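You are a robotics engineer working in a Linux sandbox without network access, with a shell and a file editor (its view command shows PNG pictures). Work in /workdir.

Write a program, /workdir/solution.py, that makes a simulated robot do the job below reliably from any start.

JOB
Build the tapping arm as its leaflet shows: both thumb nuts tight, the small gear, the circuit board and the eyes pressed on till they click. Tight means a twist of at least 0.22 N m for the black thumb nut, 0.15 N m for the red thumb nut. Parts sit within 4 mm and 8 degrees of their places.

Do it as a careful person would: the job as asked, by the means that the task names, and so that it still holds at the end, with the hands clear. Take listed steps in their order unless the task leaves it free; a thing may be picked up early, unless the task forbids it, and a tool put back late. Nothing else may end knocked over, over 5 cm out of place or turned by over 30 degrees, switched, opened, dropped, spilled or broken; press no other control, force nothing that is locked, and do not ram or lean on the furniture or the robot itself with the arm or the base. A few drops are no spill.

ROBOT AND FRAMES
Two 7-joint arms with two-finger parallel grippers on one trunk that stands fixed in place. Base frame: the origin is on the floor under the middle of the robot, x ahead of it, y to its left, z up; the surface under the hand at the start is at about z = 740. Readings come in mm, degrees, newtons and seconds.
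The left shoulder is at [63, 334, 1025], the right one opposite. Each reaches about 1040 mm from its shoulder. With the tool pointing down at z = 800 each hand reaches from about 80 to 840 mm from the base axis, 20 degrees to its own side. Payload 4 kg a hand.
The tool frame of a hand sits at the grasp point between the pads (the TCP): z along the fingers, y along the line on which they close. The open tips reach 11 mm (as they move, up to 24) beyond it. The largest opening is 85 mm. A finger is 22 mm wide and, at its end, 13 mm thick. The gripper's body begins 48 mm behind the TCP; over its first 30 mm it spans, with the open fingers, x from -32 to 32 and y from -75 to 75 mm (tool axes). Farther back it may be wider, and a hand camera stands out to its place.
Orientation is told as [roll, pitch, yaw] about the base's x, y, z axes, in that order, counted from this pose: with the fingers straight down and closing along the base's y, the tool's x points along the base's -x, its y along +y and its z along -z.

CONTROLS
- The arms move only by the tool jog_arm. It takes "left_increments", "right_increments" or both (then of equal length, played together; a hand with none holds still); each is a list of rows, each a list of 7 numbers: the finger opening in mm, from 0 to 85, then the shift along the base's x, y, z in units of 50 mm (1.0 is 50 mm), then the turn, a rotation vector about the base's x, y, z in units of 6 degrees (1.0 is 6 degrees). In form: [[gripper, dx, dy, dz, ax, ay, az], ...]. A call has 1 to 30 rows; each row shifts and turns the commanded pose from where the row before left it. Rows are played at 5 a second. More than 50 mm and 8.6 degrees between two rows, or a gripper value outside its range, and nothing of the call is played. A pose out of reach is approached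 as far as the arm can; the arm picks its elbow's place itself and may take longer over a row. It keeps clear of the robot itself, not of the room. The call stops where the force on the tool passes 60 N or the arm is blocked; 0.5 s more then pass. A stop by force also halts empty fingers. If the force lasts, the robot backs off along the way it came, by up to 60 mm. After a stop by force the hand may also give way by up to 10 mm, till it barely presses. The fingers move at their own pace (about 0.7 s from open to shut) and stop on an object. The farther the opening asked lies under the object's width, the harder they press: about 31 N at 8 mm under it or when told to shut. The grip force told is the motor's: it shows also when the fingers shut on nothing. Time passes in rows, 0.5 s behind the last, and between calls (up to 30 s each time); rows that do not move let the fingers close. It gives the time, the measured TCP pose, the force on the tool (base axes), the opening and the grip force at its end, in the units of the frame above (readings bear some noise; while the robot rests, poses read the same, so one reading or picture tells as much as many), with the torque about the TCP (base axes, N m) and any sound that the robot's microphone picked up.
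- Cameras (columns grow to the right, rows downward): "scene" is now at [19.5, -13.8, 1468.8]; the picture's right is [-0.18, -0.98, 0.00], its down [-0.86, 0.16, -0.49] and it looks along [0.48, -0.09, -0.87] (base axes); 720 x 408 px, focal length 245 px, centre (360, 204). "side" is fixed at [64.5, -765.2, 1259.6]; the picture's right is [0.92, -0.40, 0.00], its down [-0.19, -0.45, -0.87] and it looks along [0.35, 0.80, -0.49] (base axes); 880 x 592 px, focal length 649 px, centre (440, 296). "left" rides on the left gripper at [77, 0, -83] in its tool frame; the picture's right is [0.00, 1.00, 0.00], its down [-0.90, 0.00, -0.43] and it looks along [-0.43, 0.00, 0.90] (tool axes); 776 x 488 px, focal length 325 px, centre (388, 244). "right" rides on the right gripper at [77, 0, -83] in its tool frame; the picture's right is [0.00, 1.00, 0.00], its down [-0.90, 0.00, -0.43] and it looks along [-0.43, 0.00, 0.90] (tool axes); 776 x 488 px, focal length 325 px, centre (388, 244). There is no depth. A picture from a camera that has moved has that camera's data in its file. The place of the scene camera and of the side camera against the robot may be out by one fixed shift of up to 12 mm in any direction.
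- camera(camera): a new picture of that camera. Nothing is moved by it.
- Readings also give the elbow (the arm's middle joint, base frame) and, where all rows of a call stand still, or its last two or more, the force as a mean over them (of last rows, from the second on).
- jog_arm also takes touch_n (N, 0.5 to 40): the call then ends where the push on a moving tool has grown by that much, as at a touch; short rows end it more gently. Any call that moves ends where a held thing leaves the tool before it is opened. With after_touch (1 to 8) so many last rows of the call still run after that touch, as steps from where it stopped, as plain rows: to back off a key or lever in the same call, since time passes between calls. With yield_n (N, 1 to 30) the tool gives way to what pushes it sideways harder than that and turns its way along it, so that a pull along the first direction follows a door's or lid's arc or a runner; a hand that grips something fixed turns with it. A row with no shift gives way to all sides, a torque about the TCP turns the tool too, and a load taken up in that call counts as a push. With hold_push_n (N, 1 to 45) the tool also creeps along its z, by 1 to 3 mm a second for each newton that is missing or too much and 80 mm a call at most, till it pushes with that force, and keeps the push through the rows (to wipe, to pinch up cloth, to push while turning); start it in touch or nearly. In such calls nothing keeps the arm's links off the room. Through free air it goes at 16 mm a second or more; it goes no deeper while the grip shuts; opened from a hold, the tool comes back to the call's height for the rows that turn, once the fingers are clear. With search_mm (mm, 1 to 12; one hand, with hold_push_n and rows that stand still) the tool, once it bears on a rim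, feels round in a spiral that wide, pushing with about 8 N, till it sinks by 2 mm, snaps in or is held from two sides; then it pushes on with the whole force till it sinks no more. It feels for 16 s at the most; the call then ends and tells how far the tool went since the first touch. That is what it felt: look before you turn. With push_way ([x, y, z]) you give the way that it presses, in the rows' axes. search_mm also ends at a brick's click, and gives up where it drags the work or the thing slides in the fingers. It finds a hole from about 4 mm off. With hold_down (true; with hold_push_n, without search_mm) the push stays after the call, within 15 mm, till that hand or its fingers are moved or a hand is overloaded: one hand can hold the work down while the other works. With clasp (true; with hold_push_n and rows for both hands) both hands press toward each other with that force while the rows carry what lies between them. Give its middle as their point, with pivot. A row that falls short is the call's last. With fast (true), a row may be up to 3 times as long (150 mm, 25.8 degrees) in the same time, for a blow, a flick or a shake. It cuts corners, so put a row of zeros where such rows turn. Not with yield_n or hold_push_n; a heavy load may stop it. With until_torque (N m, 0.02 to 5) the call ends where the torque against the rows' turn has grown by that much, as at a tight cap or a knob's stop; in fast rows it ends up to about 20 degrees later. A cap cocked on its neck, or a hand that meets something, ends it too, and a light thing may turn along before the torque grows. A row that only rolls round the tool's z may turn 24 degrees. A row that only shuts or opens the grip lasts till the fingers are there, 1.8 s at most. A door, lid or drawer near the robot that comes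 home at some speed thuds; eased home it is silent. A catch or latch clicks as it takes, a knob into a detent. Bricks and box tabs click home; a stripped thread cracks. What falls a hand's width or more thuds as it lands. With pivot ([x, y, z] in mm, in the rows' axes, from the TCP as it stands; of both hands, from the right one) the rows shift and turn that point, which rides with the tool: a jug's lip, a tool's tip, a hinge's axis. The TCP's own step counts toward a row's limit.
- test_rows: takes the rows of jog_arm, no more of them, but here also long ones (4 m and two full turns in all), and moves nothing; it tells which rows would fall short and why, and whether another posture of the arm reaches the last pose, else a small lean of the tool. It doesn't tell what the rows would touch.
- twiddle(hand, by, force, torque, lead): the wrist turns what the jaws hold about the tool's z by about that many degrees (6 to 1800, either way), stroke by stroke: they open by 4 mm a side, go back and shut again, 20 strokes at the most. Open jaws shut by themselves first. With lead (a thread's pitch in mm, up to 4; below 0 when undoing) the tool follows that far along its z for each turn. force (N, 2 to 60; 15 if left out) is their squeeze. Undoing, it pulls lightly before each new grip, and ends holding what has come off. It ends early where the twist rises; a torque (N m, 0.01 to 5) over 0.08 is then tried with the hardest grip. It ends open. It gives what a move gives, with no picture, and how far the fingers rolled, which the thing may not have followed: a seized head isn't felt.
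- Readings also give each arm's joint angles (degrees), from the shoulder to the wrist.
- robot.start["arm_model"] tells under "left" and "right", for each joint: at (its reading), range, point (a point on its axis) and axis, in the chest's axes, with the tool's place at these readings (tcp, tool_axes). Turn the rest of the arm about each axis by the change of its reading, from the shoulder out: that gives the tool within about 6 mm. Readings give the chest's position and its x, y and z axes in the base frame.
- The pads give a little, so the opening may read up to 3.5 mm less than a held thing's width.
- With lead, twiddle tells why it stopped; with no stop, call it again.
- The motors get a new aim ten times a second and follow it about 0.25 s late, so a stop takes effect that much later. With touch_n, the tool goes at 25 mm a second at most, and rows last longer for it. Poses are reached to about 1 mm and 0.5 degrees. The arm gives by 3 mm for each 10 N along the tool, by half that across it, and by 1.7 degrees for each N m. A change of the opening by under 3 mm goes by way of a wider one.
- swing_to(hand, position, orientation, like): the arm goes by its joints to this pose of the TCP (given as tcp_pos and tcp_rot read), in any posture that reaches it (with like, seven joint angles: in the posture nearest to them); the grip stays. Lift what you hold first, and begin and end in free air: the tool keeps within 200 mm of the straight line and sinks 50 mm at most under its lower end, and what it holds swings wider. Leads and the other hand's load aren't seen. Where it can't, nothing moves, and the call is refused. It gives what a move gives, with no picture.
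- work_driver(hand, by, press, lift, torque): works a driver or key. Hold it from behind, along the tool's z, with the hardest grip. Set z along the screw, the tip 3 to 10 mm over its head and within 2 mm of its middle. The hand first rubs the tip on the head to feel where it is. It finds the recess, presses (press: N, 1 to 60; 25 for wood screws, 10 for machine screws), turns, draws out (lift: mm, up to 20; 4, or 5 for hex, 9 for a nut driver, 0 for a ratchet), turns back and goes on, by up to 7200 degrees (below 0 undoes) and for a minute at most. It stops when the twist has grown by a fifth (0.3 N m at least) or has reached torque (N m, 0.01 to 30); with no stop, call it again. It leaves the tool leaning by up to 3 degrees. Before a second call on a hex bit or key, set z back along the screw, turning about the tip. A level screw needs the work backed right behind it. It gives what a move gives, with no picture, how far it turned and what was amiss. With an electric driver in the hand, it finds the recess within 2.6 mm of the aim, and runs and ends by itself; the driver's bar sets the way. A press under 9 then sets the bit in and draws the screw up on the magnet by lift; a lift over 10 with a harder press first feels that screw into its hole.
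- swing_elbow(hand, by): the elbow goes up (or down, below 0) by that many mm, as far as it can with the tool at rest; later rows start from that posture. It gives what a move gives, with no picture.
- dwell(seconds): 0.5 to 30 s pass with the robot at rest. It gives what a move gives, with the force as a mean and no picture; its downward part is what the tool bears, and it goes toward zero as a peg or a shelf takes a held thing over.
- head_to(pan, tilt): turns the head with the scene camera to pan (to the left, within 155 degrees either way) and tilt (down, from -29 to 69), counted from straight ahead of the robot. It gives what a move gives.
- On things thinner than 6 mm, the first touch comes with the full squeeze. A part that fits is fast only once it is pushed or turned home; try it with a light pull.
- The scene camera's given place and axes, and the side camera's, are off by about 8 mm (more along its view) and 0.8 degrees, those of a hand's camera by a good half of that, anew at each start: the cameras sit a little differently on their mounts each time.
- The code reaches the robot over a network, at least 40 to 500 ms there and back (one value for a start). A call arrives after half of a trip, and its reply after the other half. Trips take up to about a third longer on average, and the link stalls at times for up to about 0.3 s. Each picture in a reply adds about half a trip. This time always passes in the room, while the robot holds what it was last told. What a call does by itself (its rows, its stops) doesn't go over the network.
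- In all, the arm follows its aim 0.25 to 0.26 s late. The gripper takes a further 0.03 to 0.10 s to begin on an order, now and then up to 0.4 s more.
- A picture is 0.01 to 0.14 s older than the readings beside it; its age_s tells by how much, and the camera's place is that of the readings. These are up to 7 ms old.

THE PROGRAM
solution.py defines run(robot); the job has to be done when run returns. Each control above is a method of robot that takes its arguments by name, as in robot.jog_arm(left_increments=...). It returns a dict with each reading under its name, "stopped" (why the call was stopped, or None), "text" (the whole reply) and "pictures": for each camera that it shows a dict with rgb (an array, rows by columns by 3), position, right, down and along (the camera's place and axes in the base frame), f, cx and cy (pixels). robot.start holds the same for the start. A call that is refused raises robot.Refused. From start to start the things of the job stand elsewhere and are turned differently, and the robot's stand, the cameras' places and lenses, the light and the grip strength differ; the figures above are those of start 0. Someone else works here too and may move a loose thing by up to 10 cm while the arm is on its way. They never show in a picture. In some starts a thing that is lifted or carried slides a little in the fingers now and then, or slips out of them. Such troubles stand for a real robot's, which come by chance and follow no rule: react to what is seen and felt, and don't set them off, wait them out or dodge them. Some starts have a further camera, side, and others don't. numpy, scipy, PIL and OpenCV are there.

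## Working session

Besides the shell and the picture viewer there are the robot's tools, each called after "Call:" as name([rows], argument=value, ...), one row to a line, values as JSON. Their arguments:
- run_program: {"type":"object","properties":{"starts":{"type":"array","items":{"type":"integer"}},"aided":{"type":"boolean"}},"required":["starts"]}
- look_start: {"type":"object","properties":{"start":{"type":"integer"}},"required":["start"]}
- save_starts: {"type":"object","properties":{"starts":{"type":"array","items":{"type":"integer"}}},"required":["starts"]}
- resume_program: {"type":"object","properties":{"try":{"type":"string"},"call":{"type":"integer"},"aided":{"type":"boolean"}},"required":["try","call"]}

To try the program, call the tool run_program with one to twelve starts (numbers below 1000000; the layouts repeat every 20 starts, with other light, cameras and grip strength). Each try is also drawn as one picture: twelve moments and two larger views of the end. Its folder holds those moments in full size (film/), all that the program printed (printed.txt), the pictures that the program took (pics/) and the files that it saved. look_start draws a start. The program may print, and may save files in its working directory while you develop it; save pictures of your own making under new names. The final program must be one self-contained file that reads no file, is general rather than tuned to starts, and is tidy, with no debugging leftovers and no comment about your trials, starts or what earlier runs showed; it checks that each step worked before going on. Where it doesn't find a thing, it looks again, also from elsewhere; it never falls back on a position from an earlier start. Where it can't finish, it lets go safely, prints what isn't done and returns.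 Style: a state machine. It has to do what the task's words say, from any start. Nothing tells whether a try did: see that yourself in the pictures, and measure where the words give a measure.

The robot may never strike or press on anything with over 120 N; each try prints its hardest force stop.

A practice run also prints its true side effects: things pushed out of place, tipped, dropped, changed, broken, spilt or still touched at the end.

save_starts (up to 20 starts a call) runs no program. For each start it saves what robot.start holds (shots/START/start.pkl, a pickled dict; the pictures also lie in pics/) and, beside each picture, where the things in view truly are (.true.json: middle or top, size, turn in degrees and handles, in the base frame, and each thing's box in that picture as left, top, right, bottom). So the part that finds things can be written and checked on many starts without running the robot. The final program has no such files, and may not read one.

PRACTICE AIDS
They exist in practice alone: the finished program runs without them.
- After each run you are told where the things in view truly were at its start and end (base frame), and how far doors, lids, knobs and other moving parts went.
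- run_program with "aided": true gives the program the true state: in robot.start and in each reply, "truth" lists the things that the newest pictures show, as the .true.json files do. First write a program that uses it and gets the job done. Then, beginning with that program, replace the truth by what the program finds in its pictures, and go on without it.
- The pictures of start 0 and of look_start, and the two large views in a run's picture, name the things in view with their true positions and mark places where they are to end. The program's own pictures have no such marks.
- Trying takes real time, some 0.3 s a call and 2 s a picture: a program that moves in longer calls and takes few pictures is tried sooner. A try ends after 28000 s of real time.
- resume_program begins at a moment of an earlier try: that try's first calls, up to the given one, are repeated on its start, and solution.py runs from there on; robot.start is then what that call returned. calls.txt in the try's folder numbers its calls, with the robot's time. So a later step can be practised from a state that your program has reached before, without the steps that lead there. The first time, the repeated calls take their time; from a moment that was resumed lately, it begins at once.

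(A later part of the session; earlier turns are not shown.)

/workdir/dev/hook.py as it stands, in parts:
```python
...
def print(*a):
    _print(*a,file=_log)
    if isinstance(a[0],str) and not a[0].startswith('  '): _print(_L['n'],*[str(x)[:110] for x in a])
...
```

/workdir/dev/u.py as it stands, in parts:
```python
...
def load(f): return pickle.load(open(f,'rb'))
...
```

Call:
run_program(starts=[100,101,102,103,112,115,116,117,118,119], aided=false)

```text
start 100: the program ran to its end; ended at 1375 s after 433 calls; force stops 0; side effects: none; picture: runs/024_start100/film.png
truly, at the start (base frame, mm): arm base middle [318.0, 41.0, 786.0], turned -90.0 degrees; blue motor middle [435.0, 98.0, 759.0], turned 27.0 degrees; yellow battery middle [401.0, 212.0, 749.0], turned -44.0 degrees; orange spacer middle [343.0, 232.0, 754.0], turned -46.0 degrees; big white gear middle [277.0, 256.0, 745.0], turned -91.0 degrees; teal upper arm middle [596.0, -256.0, 759.0], turned -3.0 degrees; brass ring middle [433.0, 274.0, 744.0], turned -157.0 degrees; white forearm middle [368.0, -178.0, 750.0], turned -69.0 degrees; purple tapper middle [355.0, -290.0, 790.0], turned -90.0 degrees; small red gear middle [363.0, 343.0, 746.0], turned 51.0 degrees; green circuit board middle [487.0, 336.0, 746.0], turned -126.0 degrees; black thumb nut middle [273.0, -295.0, 747.0], turned 57.0 degrees; red thumb nut middle [294.0, -383.0, 746.0], turned 86.0 degrees; googly eye middle [446.0, -149.0, 747.0], turned 105.0 degrees; googly eye middle [271.0, -119.0, 747.0], turned -23.0 degrees; lid middle [450.0, 620.0, 908.0], turned -95.0 degrees
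truly, at the end (base frame, mm): arm base middle [318.0, 41.0, 786.0], turned -90.0 degrees; blue motor middle [301.0, 107.0, 777.0], turned 90.0 degrees; yellow battery middle [279.0, 29.0, 767.0], turned -90.0 degrees; orange spacer middle [339.0, 107.0, 772.0], turned -52.0 degrees; big white gear middle [339.0, 107.0, 792.0], turned -89.0 degrees; teal upper arm middle [338.0, 52.0, 816.0], turned -91.0 degrees; brass ring middle [338.0, 106.0, 815.0], turned -157.0 degrees; white forearm middle [308.0, -26.0, 821.0], turned -141.0 degrees; purple tapper middle [279.0, -51.0, 803.0], turned -70.0 degrees; small red gear middle [301.0, 107.0, 793.0], turned 53.0 degrees; green circuit board middle [365.0, -39.0, 764.0], turned -90.0 degrees; black thumb nut middle [338.0, 106.0, 827.0], turned 38.0 degrees; red thumb nut middle [337.0, -3.0, 831.0], turned -94.0 degrees; googly eye middle [313.0, -45.0, 832.0], turned 99.0 degrees; googly eye middle [291.0, -18.0, 832.0], turned -61.0 degrees; lid middle [450.0, 620.0, 908.0], turned -95.0 degrees
Not done: tightening the red nut anew

start 101: the program ran to its end; ended at 1117 s after 398 calls; force stops 0; side effects: none; picture: runs/024_start101/film.png
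truly, at the start (base frame, mm): arm base middle [505.0, -10.0, 786.0], turned -90.0 degrees; blue motor middle [394.0, -85.0, 759.0], turned 28.0 degrees; yellow battery middle [698.0, 244.0, 749.0], turned 173.0 degrees; orange spacer middle [449.0, 242.0, 754.0], turned -123.0 degrees; big white gear middle [496.0, 318.0, 745.0], turned 76.0 degrees; teal upper arm middle [546.0, -250.0, 759.0], turned -88.0 degrees; brass ring middle [585.0, 153.0, 744.0], turned -167.0 degrees; white forearm middle [475.0, -224.0, 750.0], turned -102.0 degrees; purple tapper middle [505.0, -340.0, 790.0], turned -90.0 degrees; small red gear middle [392.0, 164.0, 746.0], turned 78.0 degrees; green circuit board middle [386.0, 4.0, 746.0], turned -44.0 degrees; black thumb nut middle [599.0, -391.0, 747.0], turned 114.0 degrees; red thumb nut middle [372.0, -252.0, 746.0], turned 1.0 degrees; googly eye middle [640.0, -294.0, 747.0], turned -3.0 degrees; googly eye middle [454.0, -336.0, 747.0], turned 17.0 degrees; leaflet middle [742.0, -32.0, 873.0], turned -89.0 degrees
truly, at the end (base frame, mm): arm base middle [504.0, -12.0, 786.0], turned -91.0 degrees; blue motor middle [488.0, 54.0, 777.0], turned 89.0 degrees; yellow battery middle [464.0, -22.0, 767.0], turned 89.0 degrees; orange spacer middle [525.0, 53.0, 772.0], turned -125.0 degrees; big white gear middle [525.0, 53.0, 792.0], turned 96.0 degrees; teal upper arm middle [523.0, -2.0, 816.0], turned -92.0 degrees; brass ring middle [525.0, 54.0, 815.0], turned -158.0 degrees; white forearm middle [491.0, -78.0, 821.0], turned -145.0 degrees; purple tapper middle [461.0, -100.0, 804.0], turned -86.0 degrees; small red gear middle [488.0, 54.0, 793.0], turned 72.0 degrees; green circuit board middle [549.0,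 -92.0, 764.0], turned -91.0 degrees; black thumb nut middle [525.0, 53.0, 827.0], turned 101.0 degrees; red thumb nut middle [522.0, -57.0, 831.0], turned -13.0 degrees; googly eye middle [495.0, -96.0, 832.0], turned 61.0 degrees; googly eye middle [475.0, -69.0, 832.0], turned -67.0 degrees; lid middle [600.0, 570.0, 908.0], turned -95.0 degrees
The tapping arm is built.

start 102: the program ran to its end; ended at 1159 s after 384 calls; force stops 0; side effects: none; picture: runs/024_start102/film.png
truly, at the start (base frame, mm): arm base middle [391.0, 31.0, 786.0], turned 95.0 degrees; blue motor middle [358.0, 224.0, 759.0], turned -65.0 degrees; yellow battery middle [399.0, 316.0, 749.0], turned 173.0 degrees; orange spacer middle [460.0, 310.0, 754.0], turned 92.0 degrees; big white gear middle [682.0, 364.0, 745.0], turned -93.0 degrees; teal upper arm middle [551.0, -300.0, 759.0], turned -22.0 degrees; brass ring middle [453.0, 237.0, 744.0], turned -32.0 degrees; white forearm middle [386.0, -218.0, 750.0], turned 76.0 degrees; purple tapper middle [455.0, -290.0, 790.0], turned -90.0 degrees; small red gear middle [334.0, 334.0, 746.0], turned -147.0 degrees; green circuit board middle [523.0, 197.0, 746.0], turned 70.0 degrees; black thumb nut middle [526.0, -14.0, 747.0], turned 94.0 degrees; red thumb nut middle [542.0, 129.0, 746.0], turned 178.0 degrees; googly eye middle [525.0, -153.0, 747.0], turned 97.0 degrees; googly eye middle [475.0, -401.0, 747.0], turned 162.0 degrees; lid middle [550.0, 620.0, 908.0], turned -95.0 degrees
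truly, at the end (base frame, mm): arm base middle [390.0, 31.0, 786.0], turned 95.0 degrees; blue motor middle [413.0, -32.0, 777.0], turned -85.0 degrees; yellow battery middle [429.0, 47.0, 767.0], turned 95.0 degrees; orange spacer middle [377.0, -36.0, 772.0], turned 97.0 degrees; big white gear middle [376.0, -35.0, 792.0], turned -137.0 degrees; teal upper arm middle [371.0, 19.0, 816.0], turned 95.0 degrees; brass ring middle [376.0, -35.0, 815.0], turned -18.0 degrees; white forearm middle [394.0, 98.0, 821.0], turned 40.0 degrees; purple tapper middle [423.0, 122.0, 804.0], turned -90.0 degrees; small red gear middle [413.0, -32.0, 793.0], turned -142.0 degrees; green circuit board middle [336.0, 106.0, 764.0], turned 95.0 degrees; black thumb nut middle [376.0, -36.0, 827.0], turned 31.0 degrees; red thumb nut middle [366.0, 74.0, 831.0], turned 173.0 degrees; googly eye middle [411.0, 90.0, 832.0], turned 47.0 degrees; googly eye middle [389.0, 116.0, 832.0], turned -127.0 degrees; lid middle [550.0, 620.0, 908.0], turned -95.0 degrees
The tapping arm is built.

start 103: the program ran to its end; ended at 2266 s after 705 calls; force stops 0; side effects: none; picture: runs/024_start103/film.png
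truly, at the start (base frame, mm): arm base middle [355.0, -110.0, 786.0], turned -90.0 degrees; blue motor middle [252.0, 190.0, 759.0], turned -16.0 degrees; yellow battery middle [283.0, 139.0, 749.0], turned 4.0 degrees; orange spacer middle [254.0, 237.0, 754.0], turned 70.0 degrees; big white gear middle [254.0, 66.0, 745.0], turned 90.0 degrees; teal upper arm middle [414.0, -358.0, 759.0], turned -96.0 degrees; brass ring middle [439.0, 129.0, 744.0], turned 48.0 degrees; white forearm middle [301.0, -293.0, 750.0], turned -177.0 degrees; purple tapper middle [355.0, -440.0, 790.0], turned -90.0 degrees; small red gear middle [627.0, 194.0, 746.0], turned -49.0 degrees; green circuit board middle [360.0, 106.0, 746.0], turned -100.0 degrees; black thumb nut middle [350.0, -381.0, 747.0], turned 9.0 degrees; red thumb nut middle [556.0, -379.0, 746.0], turned -53.0 degrees; googly eye middle [461.0, -217.0, 747.0], turned -12.0 degrees; googly eye middle [410.0, -260.0, 747.0], turned 67.0 degrees; leaflet middle [592.0, -110.0, 873.0], turned -90.0 degrees
truly, at the end (base frame, mm): arm base middle [355.0, -110.0, 786.0], turned -90.0 degrees; blue motor middle [338.0, -46.0, 777.0], turned -90.0 degrees; yellow battery middle [315.0, -123.0, 767.0], turned 90.0 degrees; orange spacer middle [374.0, -45.0, 772.0], turned -4.0 degrees; big white gear middle [375.0, -46.0, 792.0], turned 92.0 degrees; teal upper arm middle [375.0, -100.0, 816.0], turned -90.0 degrees; brass ring middle [374.0, -46.0, 815.0], turned 47.0 degrees; white forearm middle [301.0, -293.0, 750.0], turned -177.0 degrees; purple tapper middle [355.0, -440.0, 790.0], turned -90.0 degrees; small red gear middle [338.0, -46.0, 793.0], turned -47.0 degrees; green circuit board middle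 [402.0, -190.0, 764.0], turned -89.0 degrees; black thumb nut middle [375.0, -45.0, 827.0], turned -1.0 degrees; red thumb nut middle [556.0, -379.0, 746.0], turned -53.0 degrees; googly eye middle [461.0, -217.0, 747.0], turned -12.0 degrees; googly eye middle [410.0, -260.0, 747.0], turned 67.0 degrees; magnifying glass middle [320.0, 770.0, 829.0], turned -86.0 degrees
tighten: the black nut did not take its thread
ease_out: the black nut is caught
ease_out: the black nut is caught
take: the jaws did not close on the black nut
take: the jaws did not close on the black nut
take: the jaws did not close on the black nut
ease_out: the black nut is caught
inspect: the black nut is not to be found
Not done: black nut, forearm, tapper, red nut, eye, eye

start 112: the program ran to its end; ended at 1100 s after 395 calls; force stops 0; side effects: none; picture: runs/024_start112/film.png
truly, at the start (base frame, mm): arm base middle [485.0, -66.0, 786.0], turned -77.0 degrees; blue motor middle [504.0, 247.0, 759.0], turned 29.0 degrees; yellow battery middle [341.0, 176.0, 749.0], turned 59.0 degrees; orange spacer middle [352.0, 276.0, 754.0], turned 162.0 degrees; big white gear middle [535.0, 148.0, 745.0], turned -60.0 degrees; teal upper arm middle [623.0, -392.0, 759.0], turned 14.0 degrees; brass ring middle [398.0, 253.0, 744.0], turned -177.0 degrees; white forearm middle [447.0, -267.0, 750.0], turned -91.0 degrees; purple tapper middle [455.0, -390.0, 790.0], turned -90.0 degrees; small red gear middle [339.0, 14.0, 746.0], turned 8.0 degrees; green circuit board middle [422.0, 174.0, 746.0], turned -104.0 degrees; black thumb nut middle [401.0, -418.0, 747.0], turned -93.0 degrees; red thumb nut middle [542.0, -485.0, 746.0], turned -55.0 degrees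; googly eye middle [360.0, -266.0, 747.0], turned -7.0 degrees; googly eye middle [352.0, -45.0, 747.0], turned -60.0 degrees; leaflet middle [692.0, -60.0, 873.0], turned -90.0 degrees
truly, at the end (base frame, mm): arm base middle [485.0, -66.0, 786.0], turned -77.0 degrees; blue motor middle [455.0, -7.0, 777.0], turned 103.0 degrees; yellow battery middle [448.0, -86.0, 767.0], turned 103.0 degrees; orange spacer middle [490.0, 1.0, 772.0], turned 132.0 degrees; big white gear middle [490.0, 2.0, 792.0], turned -81.0 degrees; teal upper arm middle [501.0, -52.0, 816.0], turned -78.0 degrees; brass ring middle [490.0, 2.0, 815.0], turned -179.0 degrees; white forearm middle [488.0, -133.0, 821.0], turned -132.0 degrees; purple tapper middle [463.0, -161.0, 804.0], turned -83.0 degrees; small red gear middle [455.0, -7.0, 793.0], turned -18.0 degrees; green circuit board middle [548.0, -134.0, 764.0], turned -78.0 degrees; black thumb nut middle [490.0, 2.0, 827.0], turned -98.0 degrees; red thumb nut middle [513.0, -106.0, 831.0], turned -59.0 degrees; googly eye middle [470.0, -128.0, 832.0], turned -5.0 degrees; googly eye middle [496.0, -150.0, 832.0], turned -57.0 degrees; magnifying glass middle [420.0, 820.0, 829.0], turned -86.0 degrees
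The tapping arm is built.

start 115: the program ran to its end; ended at 1163 s after 438 calls; force stops 0; side effects: none; picture: runs/024_start115/film.png
truly, at the start (base frame, mm): arm base middle [677.0, -16.0, 786.0], turned -103.0 degrees; blue motor middle [662.0, 170.0, 759.0], turned 24.0 degrees; yellow battery middle [847.0, 273.0, 749.0], turned -109.0 degrees; orange spacer middle [594.0, 340.0, 754.0], turned -6.0 degrees; big white gear middle [767.0, 168.0, 745.0], turned -113.0 degrees; teal upper arm middle [873.0, -292.0, 759.0], turned -159.0 degrees; brass ring middle [704.0, 258.0, 744.0], turned -143.0 degrees; white forearm middle [678.0, -250.0, 750.0], turned -92.0 degrees; purple tapper middle [705.0, -340.0, 790.0], turned -90.0 degrees; small red gear middle [806.0, 58.0, 746.0], turned -31.0 degrees; green circuit board middle [623.0, 281.0, 746.0], turned 2.0 degrees; black thumb nut middle [645.0, -364.0, 747.0], turned 107.0 degrees; red thumb nut middle [749.0, -344.0, 746.0], turned -19.0 degrees; googly eye middle [730.0, -434.0, 747.0], turned 125.0 degrees; googly eye middle [693.0, -456.0, 747.0], turned -1.0 degrees
truly, at the end (base frame, mm): arm base middle [677.0, -16.0, 786.0], turned -103.0 degrees; blue motor middle [676.0, 52.0, 777.0], turned 77.0 degrees; yellow battery middle [635.0, -18.0, 767.0], turned -103.0 degrees; orange spacer middle [712.0, 43.0, 772.0], turned -66.0 degrees; big white gear middle [712.0, 43.0, 792.0], turned -113.0 degrees; teal upper arm middle [699.0, -10.0, 816.0], turned -104.0 degrees; brass ring middle [712.0, 43.0, 815.0], turned -141.0 degrees; white forearm middle [651.0, -78.0, 821.0], turned -157.0 degrees; purple tapper middle [617.0, -93.0, 804.0], turned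 -82.0 degrees; small red gear middle [676.0, 52.0, 793.0], turned -27.0 degrees; green circuit board middle [705.0, -104.0, 764.0], turned 77.0 degrees; black thumb nut middle [712.0, 43.0, 827.0], turned 179.0 degrees; red thumb nut middle [685.0, -64.0, 831.0], turned -23.0 degrees; googly eye middle [651.0, -97.0, 832.0], turned 43.0 degrees; googly eye middle [638.0, -66.0, 832.0], turned -9.0 degrees
The tapping arm is built.

start 116: the program ran to its end; ended at 1116 s after 387 calls; force stops 0; side effects: none; picture: runs/024_start116/film.png
truly, at the start (base frame, mm): arm base middle [433.0, 54.0, 786.0], turned 103.0 degrees; blue motor middle [331.0, 302.0, 759.0], turned -45.0 degrees; yellow battery middle [463.0, 349.0, 749.0], turned -44.0 degrees; orange spacer middle [405.0, 240.0, 754.0], turned 131.0 degrees; big white gear middle [467.0, 274.0, 745.0], turned -167.0 degrees; teal upper arm middle [586.0, -291.0, 759.0], turned -156.0 degrees; brass ring middle [359.0, 245.0, 744.0], turned -70.0 degrees; white forearm middle [508.0, -149.0, 750.0], turned 135.0 degrees; purple tapper middle [455.0, -290.0, 790.0], turned -90.0 degrees; small red gear middle [558.0, 82.0, 746.0], turned -100.0 degrees; green circuit board middle [570.0, 299.0, 746.0], turned 139.0 degrees; black thumb nut middle [375.0, -310.0, 747.0], turned -128.0 degrees; red thumb nut middle [396.0, -204.0, 746.0], turned -8.0 degrees; googly eye middle [368.0, -161.0, 747.0], turned 29.0 degrees; googly eye middle [462.0, -231.0, 747.0], turned -107.0 degrees; leaflet middle [692.0, 40.0, 873.0], turned -90.0 degrees
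truly, at the end (base frame, mm): arm base middle [432.0, 54.0, 786.0], turned 103.0 degrees; blue motor middle [463.0, -5.0, 777.0], turned -77.0 degrees; yellow battery middle [468.0, 74.0, 767.0], turned -77.0 degrees; orange spacer middle [427.0, -15.0, 772.0], turned 130.0 degrees; big white gear middle [427.0, -14.0, 792.0], turned -167.0 degrees; teal upper arm middle [415.0, 39.0, 816.0], turned 102.0 degrees; brass ring middle [427.0, -14.0, 815.0], turned -74.0 degrees; white forearm middle [427.0, 121.0, 821.0], turned 50.0 degrees; purple tapper middle [452.0, 149.0, 804.0], turned -84.0 degrees; small red gear middle [463.0, -5.0, 793.0], turned -93.0 degrees; green circuit board middle [368.0, 121.0, 764.0], turned 103.0 degrees; black thumb nut middle [427.0, -14.0, 827.0], turned -141.0 degrees; red thumb nut middle [404.0, 93.0, 831.0], turned -144.0 degrees; googly eye middle [420.0, 138.0, 832.0], turned 34.0 degrees; googly eye middle [445.0, 116.0, 832.0], turned -87.0 degrees; lid middle [550.0, 620.0, 908.0], turned -95.0 degrees
The tapping arm is built.

start 117: the program ran to its end; ended at 1077 s after 395 calls; force stops 0; side effects: none; picture: runs/024_start117/film.png
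truly, at the start (base frame, mm): arm base middle [412.0, -35.0, 786.0], turned -91.0 degrees; blue motor middle [437.0, 328.0, 759.0], turned 7.0 degrees; yellow battery middle [367.0, 147.0, 749.0], turned -106.0 degrees; orange spacer middle [271.0, -81.0, 754.0], turned 179.0 degrees; big white gear middle [459.0, 146.0, 745.0], turned -53.0 degrees; teal upper arm middle [538.0, -325.0, 759.0], turned -33.0 degrees; brass ring middle [487.0, 255.0, 744.0], turned 95.0 degrees; white forearm middle [361.0, -253.0, 750.0], turned -86.0 degrees; purple tapper middle [405.0, -340.0, 790.0], turned -90.0 degrees; small red gear middle [433.0, 273.0, 746.0], turned 170.0 degrees; green circuit board middle [580.0, 269.0, 746.0], turned 106.0 degrees; black thumb nut middle [291.0, -213.0, 747.0], turned -125.0 degrees; red thumb nut middle [433.0, -201.0, 746.0], turned 167.0 degrees; googly eye middle [371.0, -420.0, 747.0], turned 25.0 degrees; googly eye middle [480.0, -427.0, 747.0], turned 147.0 degrees; leaflet middle [623.0, 3.0, 873.0], turned -91.0 degrees
truly, at the end (base frame, mm): arm base middle [413.0, -35.0, 786.0], turned -91.0 degrees; blue motor middle [396.0, 29.0, 777.0], turned -91.0 degrees; yellow battery middle [373.0, -47.0, 767.0], turned -91.0 degrees; orange spacer middle [434.0, 30.0, 772.0], turned 178.0 degrees; big white gear middle [434.0, 29.0, 792.0], turned -55.0 degrees; teal upper arm middle [433.0, -26.0, 816.0], turned -91.0 degrees; brass ring middle [433.0, 30.0, 815.0], turned 92.0 degrees; white forearm middle [402.0, -102.0, 821.0], turned -144.0 degrees; purple tapper middle [372.0, -124.0, 804.0], turned -86.0 degrees; small red gear middle [396.0, 29.0, 793.0], turned 173.0 degrees; green circuit board middle [458.0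, -116.0, 764.0], turned 90.0 degrees; black thumb nut middle [434.0, 29.0, 827.0], turned -138.0 degrees; red thumb nut middle [432.0, -81.0, 831.0], turned 155.0 degrees; googly eye middle [406.0, -121.0, 832.0], turned 76.0 degrees; googly eye middle [386.0, -93.0, 832.0], turned 122.0 degrees; lid middle [500.0, 570.0, 908.0], turned -95.0 degrees
approach: a part is not where it was
The tapping arm is built.

start 118: the program ran to its end; ended at 1138 s after 389 calls; force stops 0; side effects: none; picture: runs/024_start118/film.png
truly, at the start (base frame, mm): arm base middle [471.0, 64.0, 786.0], turned -105.0 degrees; blue motor middle [357.0, 367.0, 759.0], turned 68.0 degrees; yellow battery middle [433.0, 361.0, 749.0], turned -2.0 degrees; orange spacer middle [575.0, 343.0, 754.0], turned 69.0 degrees; big white gear middle [450.0, 243.0, 745.0], turned 179.0 degrees; teal upper arm middle [543.0, -192.0, 759.0], turned -84.0 degrees; brass ring middle [651.0, 361.0, 744.0], turned -17.0 degrees; white forearm middle [451.0, -202.0, 750.0], turned -146.0 degrees; purple tapper middle [455.0, -290.0, 790.0], turned -90.0 degrees; small red gear middle [659.0, 296.0, 746.0], turned 103.0 degrees; green circuit board middle [535.0, 275.0, 746.0], turned 86.0 degrees; black thumb nut middle [330.0, 47.0, 747.0], turned 130.0 degrees; red thumb nut middle [354.0, -176.0, 746.0], turned 104.0 degrees; googly eye middle [474.0, -381.0, 747.0], turned -175.0 degrees; googly eye middle [534.0, -328.0, 747.0], turned -115.0 degrees; lid middle [550.0, 620.0, 908.0], turned -95.0 degrees
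truly, at the end (base frame, mm): arm base middle [471.0, 64.0, 786.0], turned -105.0 degrees; blue motor middle [471.0, 131.0, 777.0], turned -105.0 degrees; yellow battery middle [429.0, 63.0, 767.0], turned 75.0 degrees; orange spacer middle [507.0, 121.0, 772.0], turned 68.0 degrees; big white gear middle [508.0, 121.0, 792.0], turned -122.0 degrees; teal upper arm middle [492.0, 68.0, 816.0], turned -105.0 degrees; brass ring middle [507.0, 120.0, 815.0], turned -24.0 degrees; white forearm middle [443.0, 2.0, 821.0], turned -159.0 degrees; purple tapper middle [409.0, -12.0, 804.0], turned -83.0 degrees; small red gear middle [471.0, 131.0, 793.0], turned 69.0 degrees; green circuit board middle [495.0, -26.0, 764.0], turned 75.0 degrees; black thumb nut middle [507.0, 121.0, 827.0], turned 110.0 degrees; red thumb nut middle [478.0, 15.0, 831.0], turned 94.0 degrees; googly eye middle [442.0, -17.0, 832.0], turned -154.0 degrees; googly eye middle [430.0, 15.0, 832.0], turned -156.0 degrees; lid middle [550.0, 620.0, 908.0], turned -95.0 degrees
The tapping arm is built.

start 119: the program ran to its end; ended at 1400 s after 496 calls; force stops 0; side effects: none; picture: runs/024_start119/film.png
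truly, at the start (base frame, mm): arm base middle [454.0, -43.0, 786.0], turned -86.0 degrees; blue motor middle [439.0, 250.0, 759.0], turned 15.0 degrees; yellow battery middle [507.0, 189.0, 749.0], turned 126.0 degrees; orange spacer middle [348.0, 13.0, 754.0], turned -95.0 degrees; big white gear middle [603.0, 210.0, 745.0], turned 174.0 degrees; teal upper arm middle [594.0, -385.0, 759.0], turned -137.0 degrees; brass ring middle [400.0, 164.0, 744.0], turned 64.0 degrees; white forearm middle [430.0, -297.0, 750.0], turned 13.0 degrees; purple tapper middle [455.0, -390.0, 790.0], turned -90.0 degrees; small red gear middle [517.0, 256.0, 746.0], turned -123.0 degrees; green circuit board middle [449.0, 144.0, 746.0], turned -89.0 degrees; black thumb nut middle [381.0, -221.0, 747.0], turned 140.0 degrees; red thumb nut middle [459.0, -230.0, 746.0], turned -2.0 degrees; googly eye middle [560.0, -260.0, 747.0], turned -101.0 degrees; googly eye middle [325.0, -267.0, 747.0], turned -40.0 degrees; leaflet middle [689.0, -61.0, 873.0], turned -91.0 degrees
truly, at the end (base frame, mm): arm base middle [450.0, -43.0, 786.0], turned -84.0 degrees; blue motor middle [428.0, 19.0, 777.0], turned 96.0 degrees; yellow battery middle [412.0, -58.0, 767.0], turned 96.0 degrees; orange spacer middle [464.0, 24.0, 772.0], turned -91.0 degrees; big white gear middle [464.0, 23.0, 792.0], turned 108.0 degrees; teal upper arm middle [469.0, -31.0, 816.0], turned -85.0 degrees; brass ring middle [464.0, 24.0, 815.0], turned 71.0 degrees; white forearm middle [447.0, -110.0, 821.0], turned -138.0 degrees; purple tapper middle [420.0, -135.0, 804.0], turned -90.0 degrees; small red gear middle [428.0, 19.0, 793.0], turned -150.0 degrees; green circuit board middle [505.0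, -118.0, 764.0], turned -85.0 degrees; black thumb nut middle [464.0, 24.0, 827.0], turned 121.0 degrees; red thumb nut middle [474.0, -85.0, 831.0], turned -6.0 degrees; googly eye middle [453.0, -128.0, 832.0], turned -104.0 degrees; googly eye middle [430.0, -103.0, 832.0], turned -42.0 degrees; magnifying glass middle [420.0, 820.0, 829.0], turned -86.0 degrees
align: stopped in row 2 (left hand): the held thing left the tool; the commanded pose is now the measured one
The tapping arm is built.
```

```bash
cd /workdir; for s in 100 103; do echo == $s; grep -n -B4 -A5 twiddle runs/024_start$s/calls.txt | cut -d: -f2- | sed 's/^[0-9]*-//' | tr '\n' ';' | sed 's/jog_arm/j/g'; echo; done; for s in 101 102 112 115 116 117 118 119; do echo -n "$s: "; grep -B1 twiddle runs/024_start$s/calls.txt | awk '/--/{printf "| ";next}{if($4=="twiddle")printf "%d ",$2-p; p=$2}'; echo; done; grep -h twiddle runs/022_start4[4679]/log.txt | cut -c1-220; ls runs/024_start103/pics | sed -n '30,75p' | grep png | tr '\n' ' '
```

```text
== 100
269 653.3 s camera;270 656.8 s j;271 659.6 s j;272 660.2 s camera;273 713.5 s twiddle;274 774.8 s twiddle;275 836.3 s twiddle;276 849.4 s twiddle;277 850.9 s j;278 853.0 s j;279 853.6 s camera;280 856.8 s test_rows;281 858.1 s j;-;360 1062.0 s j;361 1063.4 s j;362 1065.9 s j;363 1066.4 s camera;364 1118.5 s twiddle;365 1182.7 s twiddle;366 1184.2 s j;367 1186.2 s j;368 1186.9 s camera;369 1188.9 s camera;370 1191.5 s test_rows;-;383 1221.9 s j;384 1223.2 s j;385 1225.3 s j;386 1227.0 s j;387 1276.3 s twiddle;388 1277.8 s j;389 1279.9 s j;390 1280.5 s camera;391 1283.9 s test_rows;392 1285.1 s j;
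== 103
271 509.8 s j;272 510.6 s j;273 512.7 s j;274 512.8 s camera;275 575.3 s twiddle;276 641.5 s twiddle;277 707.6 s twiddle;278 772.2 s twiddle;279 833.0 s twiddle;280 892.3 s twiddle;281 894.4 s twiddle;282 896.5 s twiddle;283 898.7 s twiddle;284 900.8 s twiddle;285 901.8 s j;286 903.0 s j;287 903.3 s test_rows;288 904.1 s j;289 908.4 s j;
101: 61 61 61 12 | 50 59 59 11 
102: 52 60 61 15 | 61 59 66 
112: 62 61 61 12 | 50 59 58 11 
115: 51 60 60 14 | 60 59 58 11 
116: 62 61 62 12 | 60 58 58 25 
117: 61 60 61 14 | 60 59 67 
118: 61 60 60 13 | 50 59 59 12 
119: 52 62 63 12 | 60 58 59 11 
    > 274 twiddle {'fingers rolled': 720.0, 'strokes': 5}  
    > 275 twiddle {'fingers rolled': 720.0, 'strokes': 5}  
    > 276 twiddle {'fingers rolled': 720.0, 'strokes': 5}  
    > 277 twiddle {'fingers rolled': 18.0, 'strokes': 2} the twist at the wrist rose to the torque asked for 
    > 342 twiddle {'fingers rolled': 720.0, 'strokes': 5}  
    > 343 twiddle {'fingers rolled': 720.0, 'strokes': 6}  
    > 344 twiddle {'fingers rolled': 720.0, 'strokes': 6}  
    > 345 twiddle {'fingers rolled': 2.0, 'strokes': 2} the twist at the wrist rose to the torque asked for 
    > 287 twiddle {'fingers rolled': 720.0, 'strokes': 6}  
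    > 288 twiddle {'fingers rolled': 720.0, 'strokes': 6}  
    > 289 twiddle {'fingers rolled': 720.0, 'strokes': 6}  
    > 290 twiddle {'fingers rolled': 27.0, 'strokes': 2} the twist at the wrist rose to the torque asked for 
    > 355 twiddle {'fingers rolled': 720.0, 'strokes': 5}  
    > 356 twiddle {'fingers rolled': 720.0, 'strokes': 5}  
    > 357 twiddle {'fingers rolled': 720.0, 'strokes': 5}  
    > 358 twiddle {'fingers rolled': 17.0, 'strokes': 2} the twist at the wrist rose to the torque asked for 
    > 285 twiddle {'fingers rolled': 720.0, 'strokes': 5}  
    > 286 twiddle {'fingers rolled': 720.0, 'strokes': 6}  
    > 287 twiddle {'fingers rolled': 720.0, 'strokes': 6}  
    > 288 twiddle {'fingers rolled': 27.0, 'strokes': 2} the twist at the wrist rose to the torque asked for 
    > 349 twiddle {'fingers rolled': 720.0, 'strokes': 5}  
    > 350 twiddle {'fingers rolled': 720.0, 'strokes': 5}  
    > 351 twiddle {'fingers rolled': 720.0, 'strokes': 5}  
    > 352 twiddle {'fingers rolled': 17.0, 'strokes': 2} the twist at the wrist rose to the torque asked for 
    > 338 twiddle {'fingers rolled': 720.0, 'strokes': 5}  
    > 339 twiddle {'fingers rolled': 720.0, 'strokes': 5}  
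    > 340 twiddle {'fingers rolled': 720.0, 'strokes': 5}  
    > 341 twiddle {'fingers rolled': 11.0, 'strokes': 2} the twist at the wrist rose to the torque asked for 
    > 402 twiddle {'fingers rolled': 720.0, 'strokes': 5}  
    > 403 twiddle {'fingers rolled': 720.0, 'strokes': 5}  
    > 404 twiddle {'fingers rolled': 720.0, 'strokes': 5}  
    > 405 twiddle {'fingers rolled': 1.0, 'strokes': 2} the twist at the wrist rose to the torque asked for 
063_right.png 068_right.png 073_right.png 077_right.png 082_right.png 087_right.png 091_right.png 101_left.png 110_left.png 113_left.png 116_left.png 121_left.png 129_left.png 134_left.png 137_left.png 142_left.png 151_left.png 159_left.png 164_left.png 174_left.png 182_left.png 191_right.png 199_right.png 
```

```bash
cd /workdir && grep -h twiddle runs/0*/log.txt | sed 's/.*twiddle//; s/{[^}]*}//' | cut -c1-160 | sed 's/[0-9.]\+/N/g' | sort | uniq -c | sort -rn | head; for r in runs/02[012]_*; do grep -h twiddle $r/log.txt | sed "s/.*rolled': \([-0-9.]*\).*} *\(.\{0,12\}\).*/\1 \2/" | awk '{s+=$1; n++; if($2=="the"){printf "%d/%d ",s,n; s=0;n=0}}'; echo -n "| "; done; echo; ls runs/024_start100/pics | grep png | tail -16 | tr '\n' ' '
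```

```text
    225    
     74   the twist at the wrist rose to the torque asked for 
      5   the jaws are shut, and hold nothing 
      1   the grip shut on nothing 
2171/4 2162/4 | 2162/4 2162/4 | 2187/4 2171/4 | 2171/4 2162/4 | 2187/4 2162/4 | 2293/4 2181/4 | 2187/4 2172/4 | 2171/4 2171/4 | 2177/4 2162/4 | 2171/4 2162/4 | 2187/4 2162/4 | | 2181/4 2162/4 | 2171/4 2122/3 | 2191/4 2161/4 | 2162/4 2161/4 | 2187/4 2171/4 | 2187/4 2162/4 | 2178/4 2162/4 | 2171/4 | 2187/4 2177/4 | 2187/4 2177/4 | 2161/4 2171/4 | 2171/4 2161/4 | 2177/4 2171/4 | 2161/4 2162/4 | 2171/4 2162/4 | 2171/4 2162/4 | 
370_right.png 381_right.png 385_right.png 399_right.png 407_right.png 413_right.png 420_right.png 421_right.png 430_right.png 443_right.png 448_right.png 455_right.png 465_right.png 469_right.png 477_right.png 484_right.png 
```

```bash
cd /workdir && ls runs/024_start103/film runs/024_start100/film | tr '\n' ' '; ls runs/024_start103/pics | grep png | awk -F_ '$1>300 && $1<400' | tr '\n' ' '; sed -n 255,300p runs/024_start103/calls.txt | sed 's/jog_arm/j/' | tr '\n' ';'; python - <<'E'
import glob,json
for f in sorted(glob.glob('runs/024_start103/pics/*.json')):
    n=int(f.split('/')[-1][:3])
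    if 310<n<380: d=json.load(open(f)); print(f.split('/')[-1],{k:d[k] for k in ('position','along') if k in d})
E
```

```text
runs/024_start100/film: 00_0s.png 01_46s.png 02_87s.png 03_126s.png 04_216s.png 05_303s.png 06_379s.png 07_527s.png 08_775s.png 09_981s.png 10_1183s.png 11_1375s.png  runs/024_start103/film: 00_0s.png 01_48s.png 02_81s.png 03_172s.png 04_247s.png 05_385s.png 06_642s.png 07_1082s.png 08_1271s.png 09_1599s.png 10_1874s.png 11_2266s.png 307_right.png 313_right.png 339_right.png 343_right.png 348_right.png 353_right.png 357_right.png 361_right.png 383_left.png 387_left.png 391_left.png 397_left.png 255 477.7 s j;256 482.9 s j;257 483.0 s test_rows;258 483.9 s j;259 489.0 s j;260 489.1 s camera;261 491.4 s j;262 492.6 s j;263 494.4 s j;264 495.8 s j;265 496.3 s test_rows;266 502.9 s j;267 505.6 s j;268 505.7 s camera;269 508.1 s j;270 509.0 s j;271 509.8 s j;272 510.6 s j;273 512.7 s j;274 512.8 s camera;275 575.3 s twiddle;276 641.5 s twiddle;277 707.6 s twiddle;278 772.2 s twiddle;279 833.0 s twiddle;280 892.3 s twiddle;281 894.4 s twiddle;282 896.5 s twiddle;283 898.7 s twiddle;284 900.8 s twiddle;285 901.8 s j;286 903.0 s j;287 903.3 s test_rows;288 904.1 s j;289 908.4 s j;290 914.8 s swing_to;291 915.0 s test_rows;292 915.8 s j;293 921.8 s j;294 921.9 s camera;295 922.3 s test_rows;296 923.1 s j;297 929.5 s j;298 929.7 s camera;299 930.0 s test_rows;300 930.9 s j;313_right.json {'position': [429.8, -100.5, 934.7], 'along': [-0.3198, 0.3262, -0.8896]}
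339_right.json {'position': [403.4, -91.7, 1024.9], 'along': [-0.1634, 0.2885, -0.9434]}
343_right.json {'position': [322.4, 48.6, 1009.6], 'along': [0.2633, -0.4501, -0.8532]}
348_right.json {'position': [340.7, -240.3, 940.5], 'along': [0.1394, 0.8128, -0.5656]}
353_right.json {'position': [507.7, 3.1, 956.0], 'along': [-0.777, -0.2787, -0.5645]}
357_right.json {'position': [235.0, -43.9, 954.5], 'along': [0.8245, -0.0013, -0.5658]}
361_right.json {'position': [399.3, 94.1, 954.4], 'along': [-0.1351, -0.8102, -0.5703]}
```

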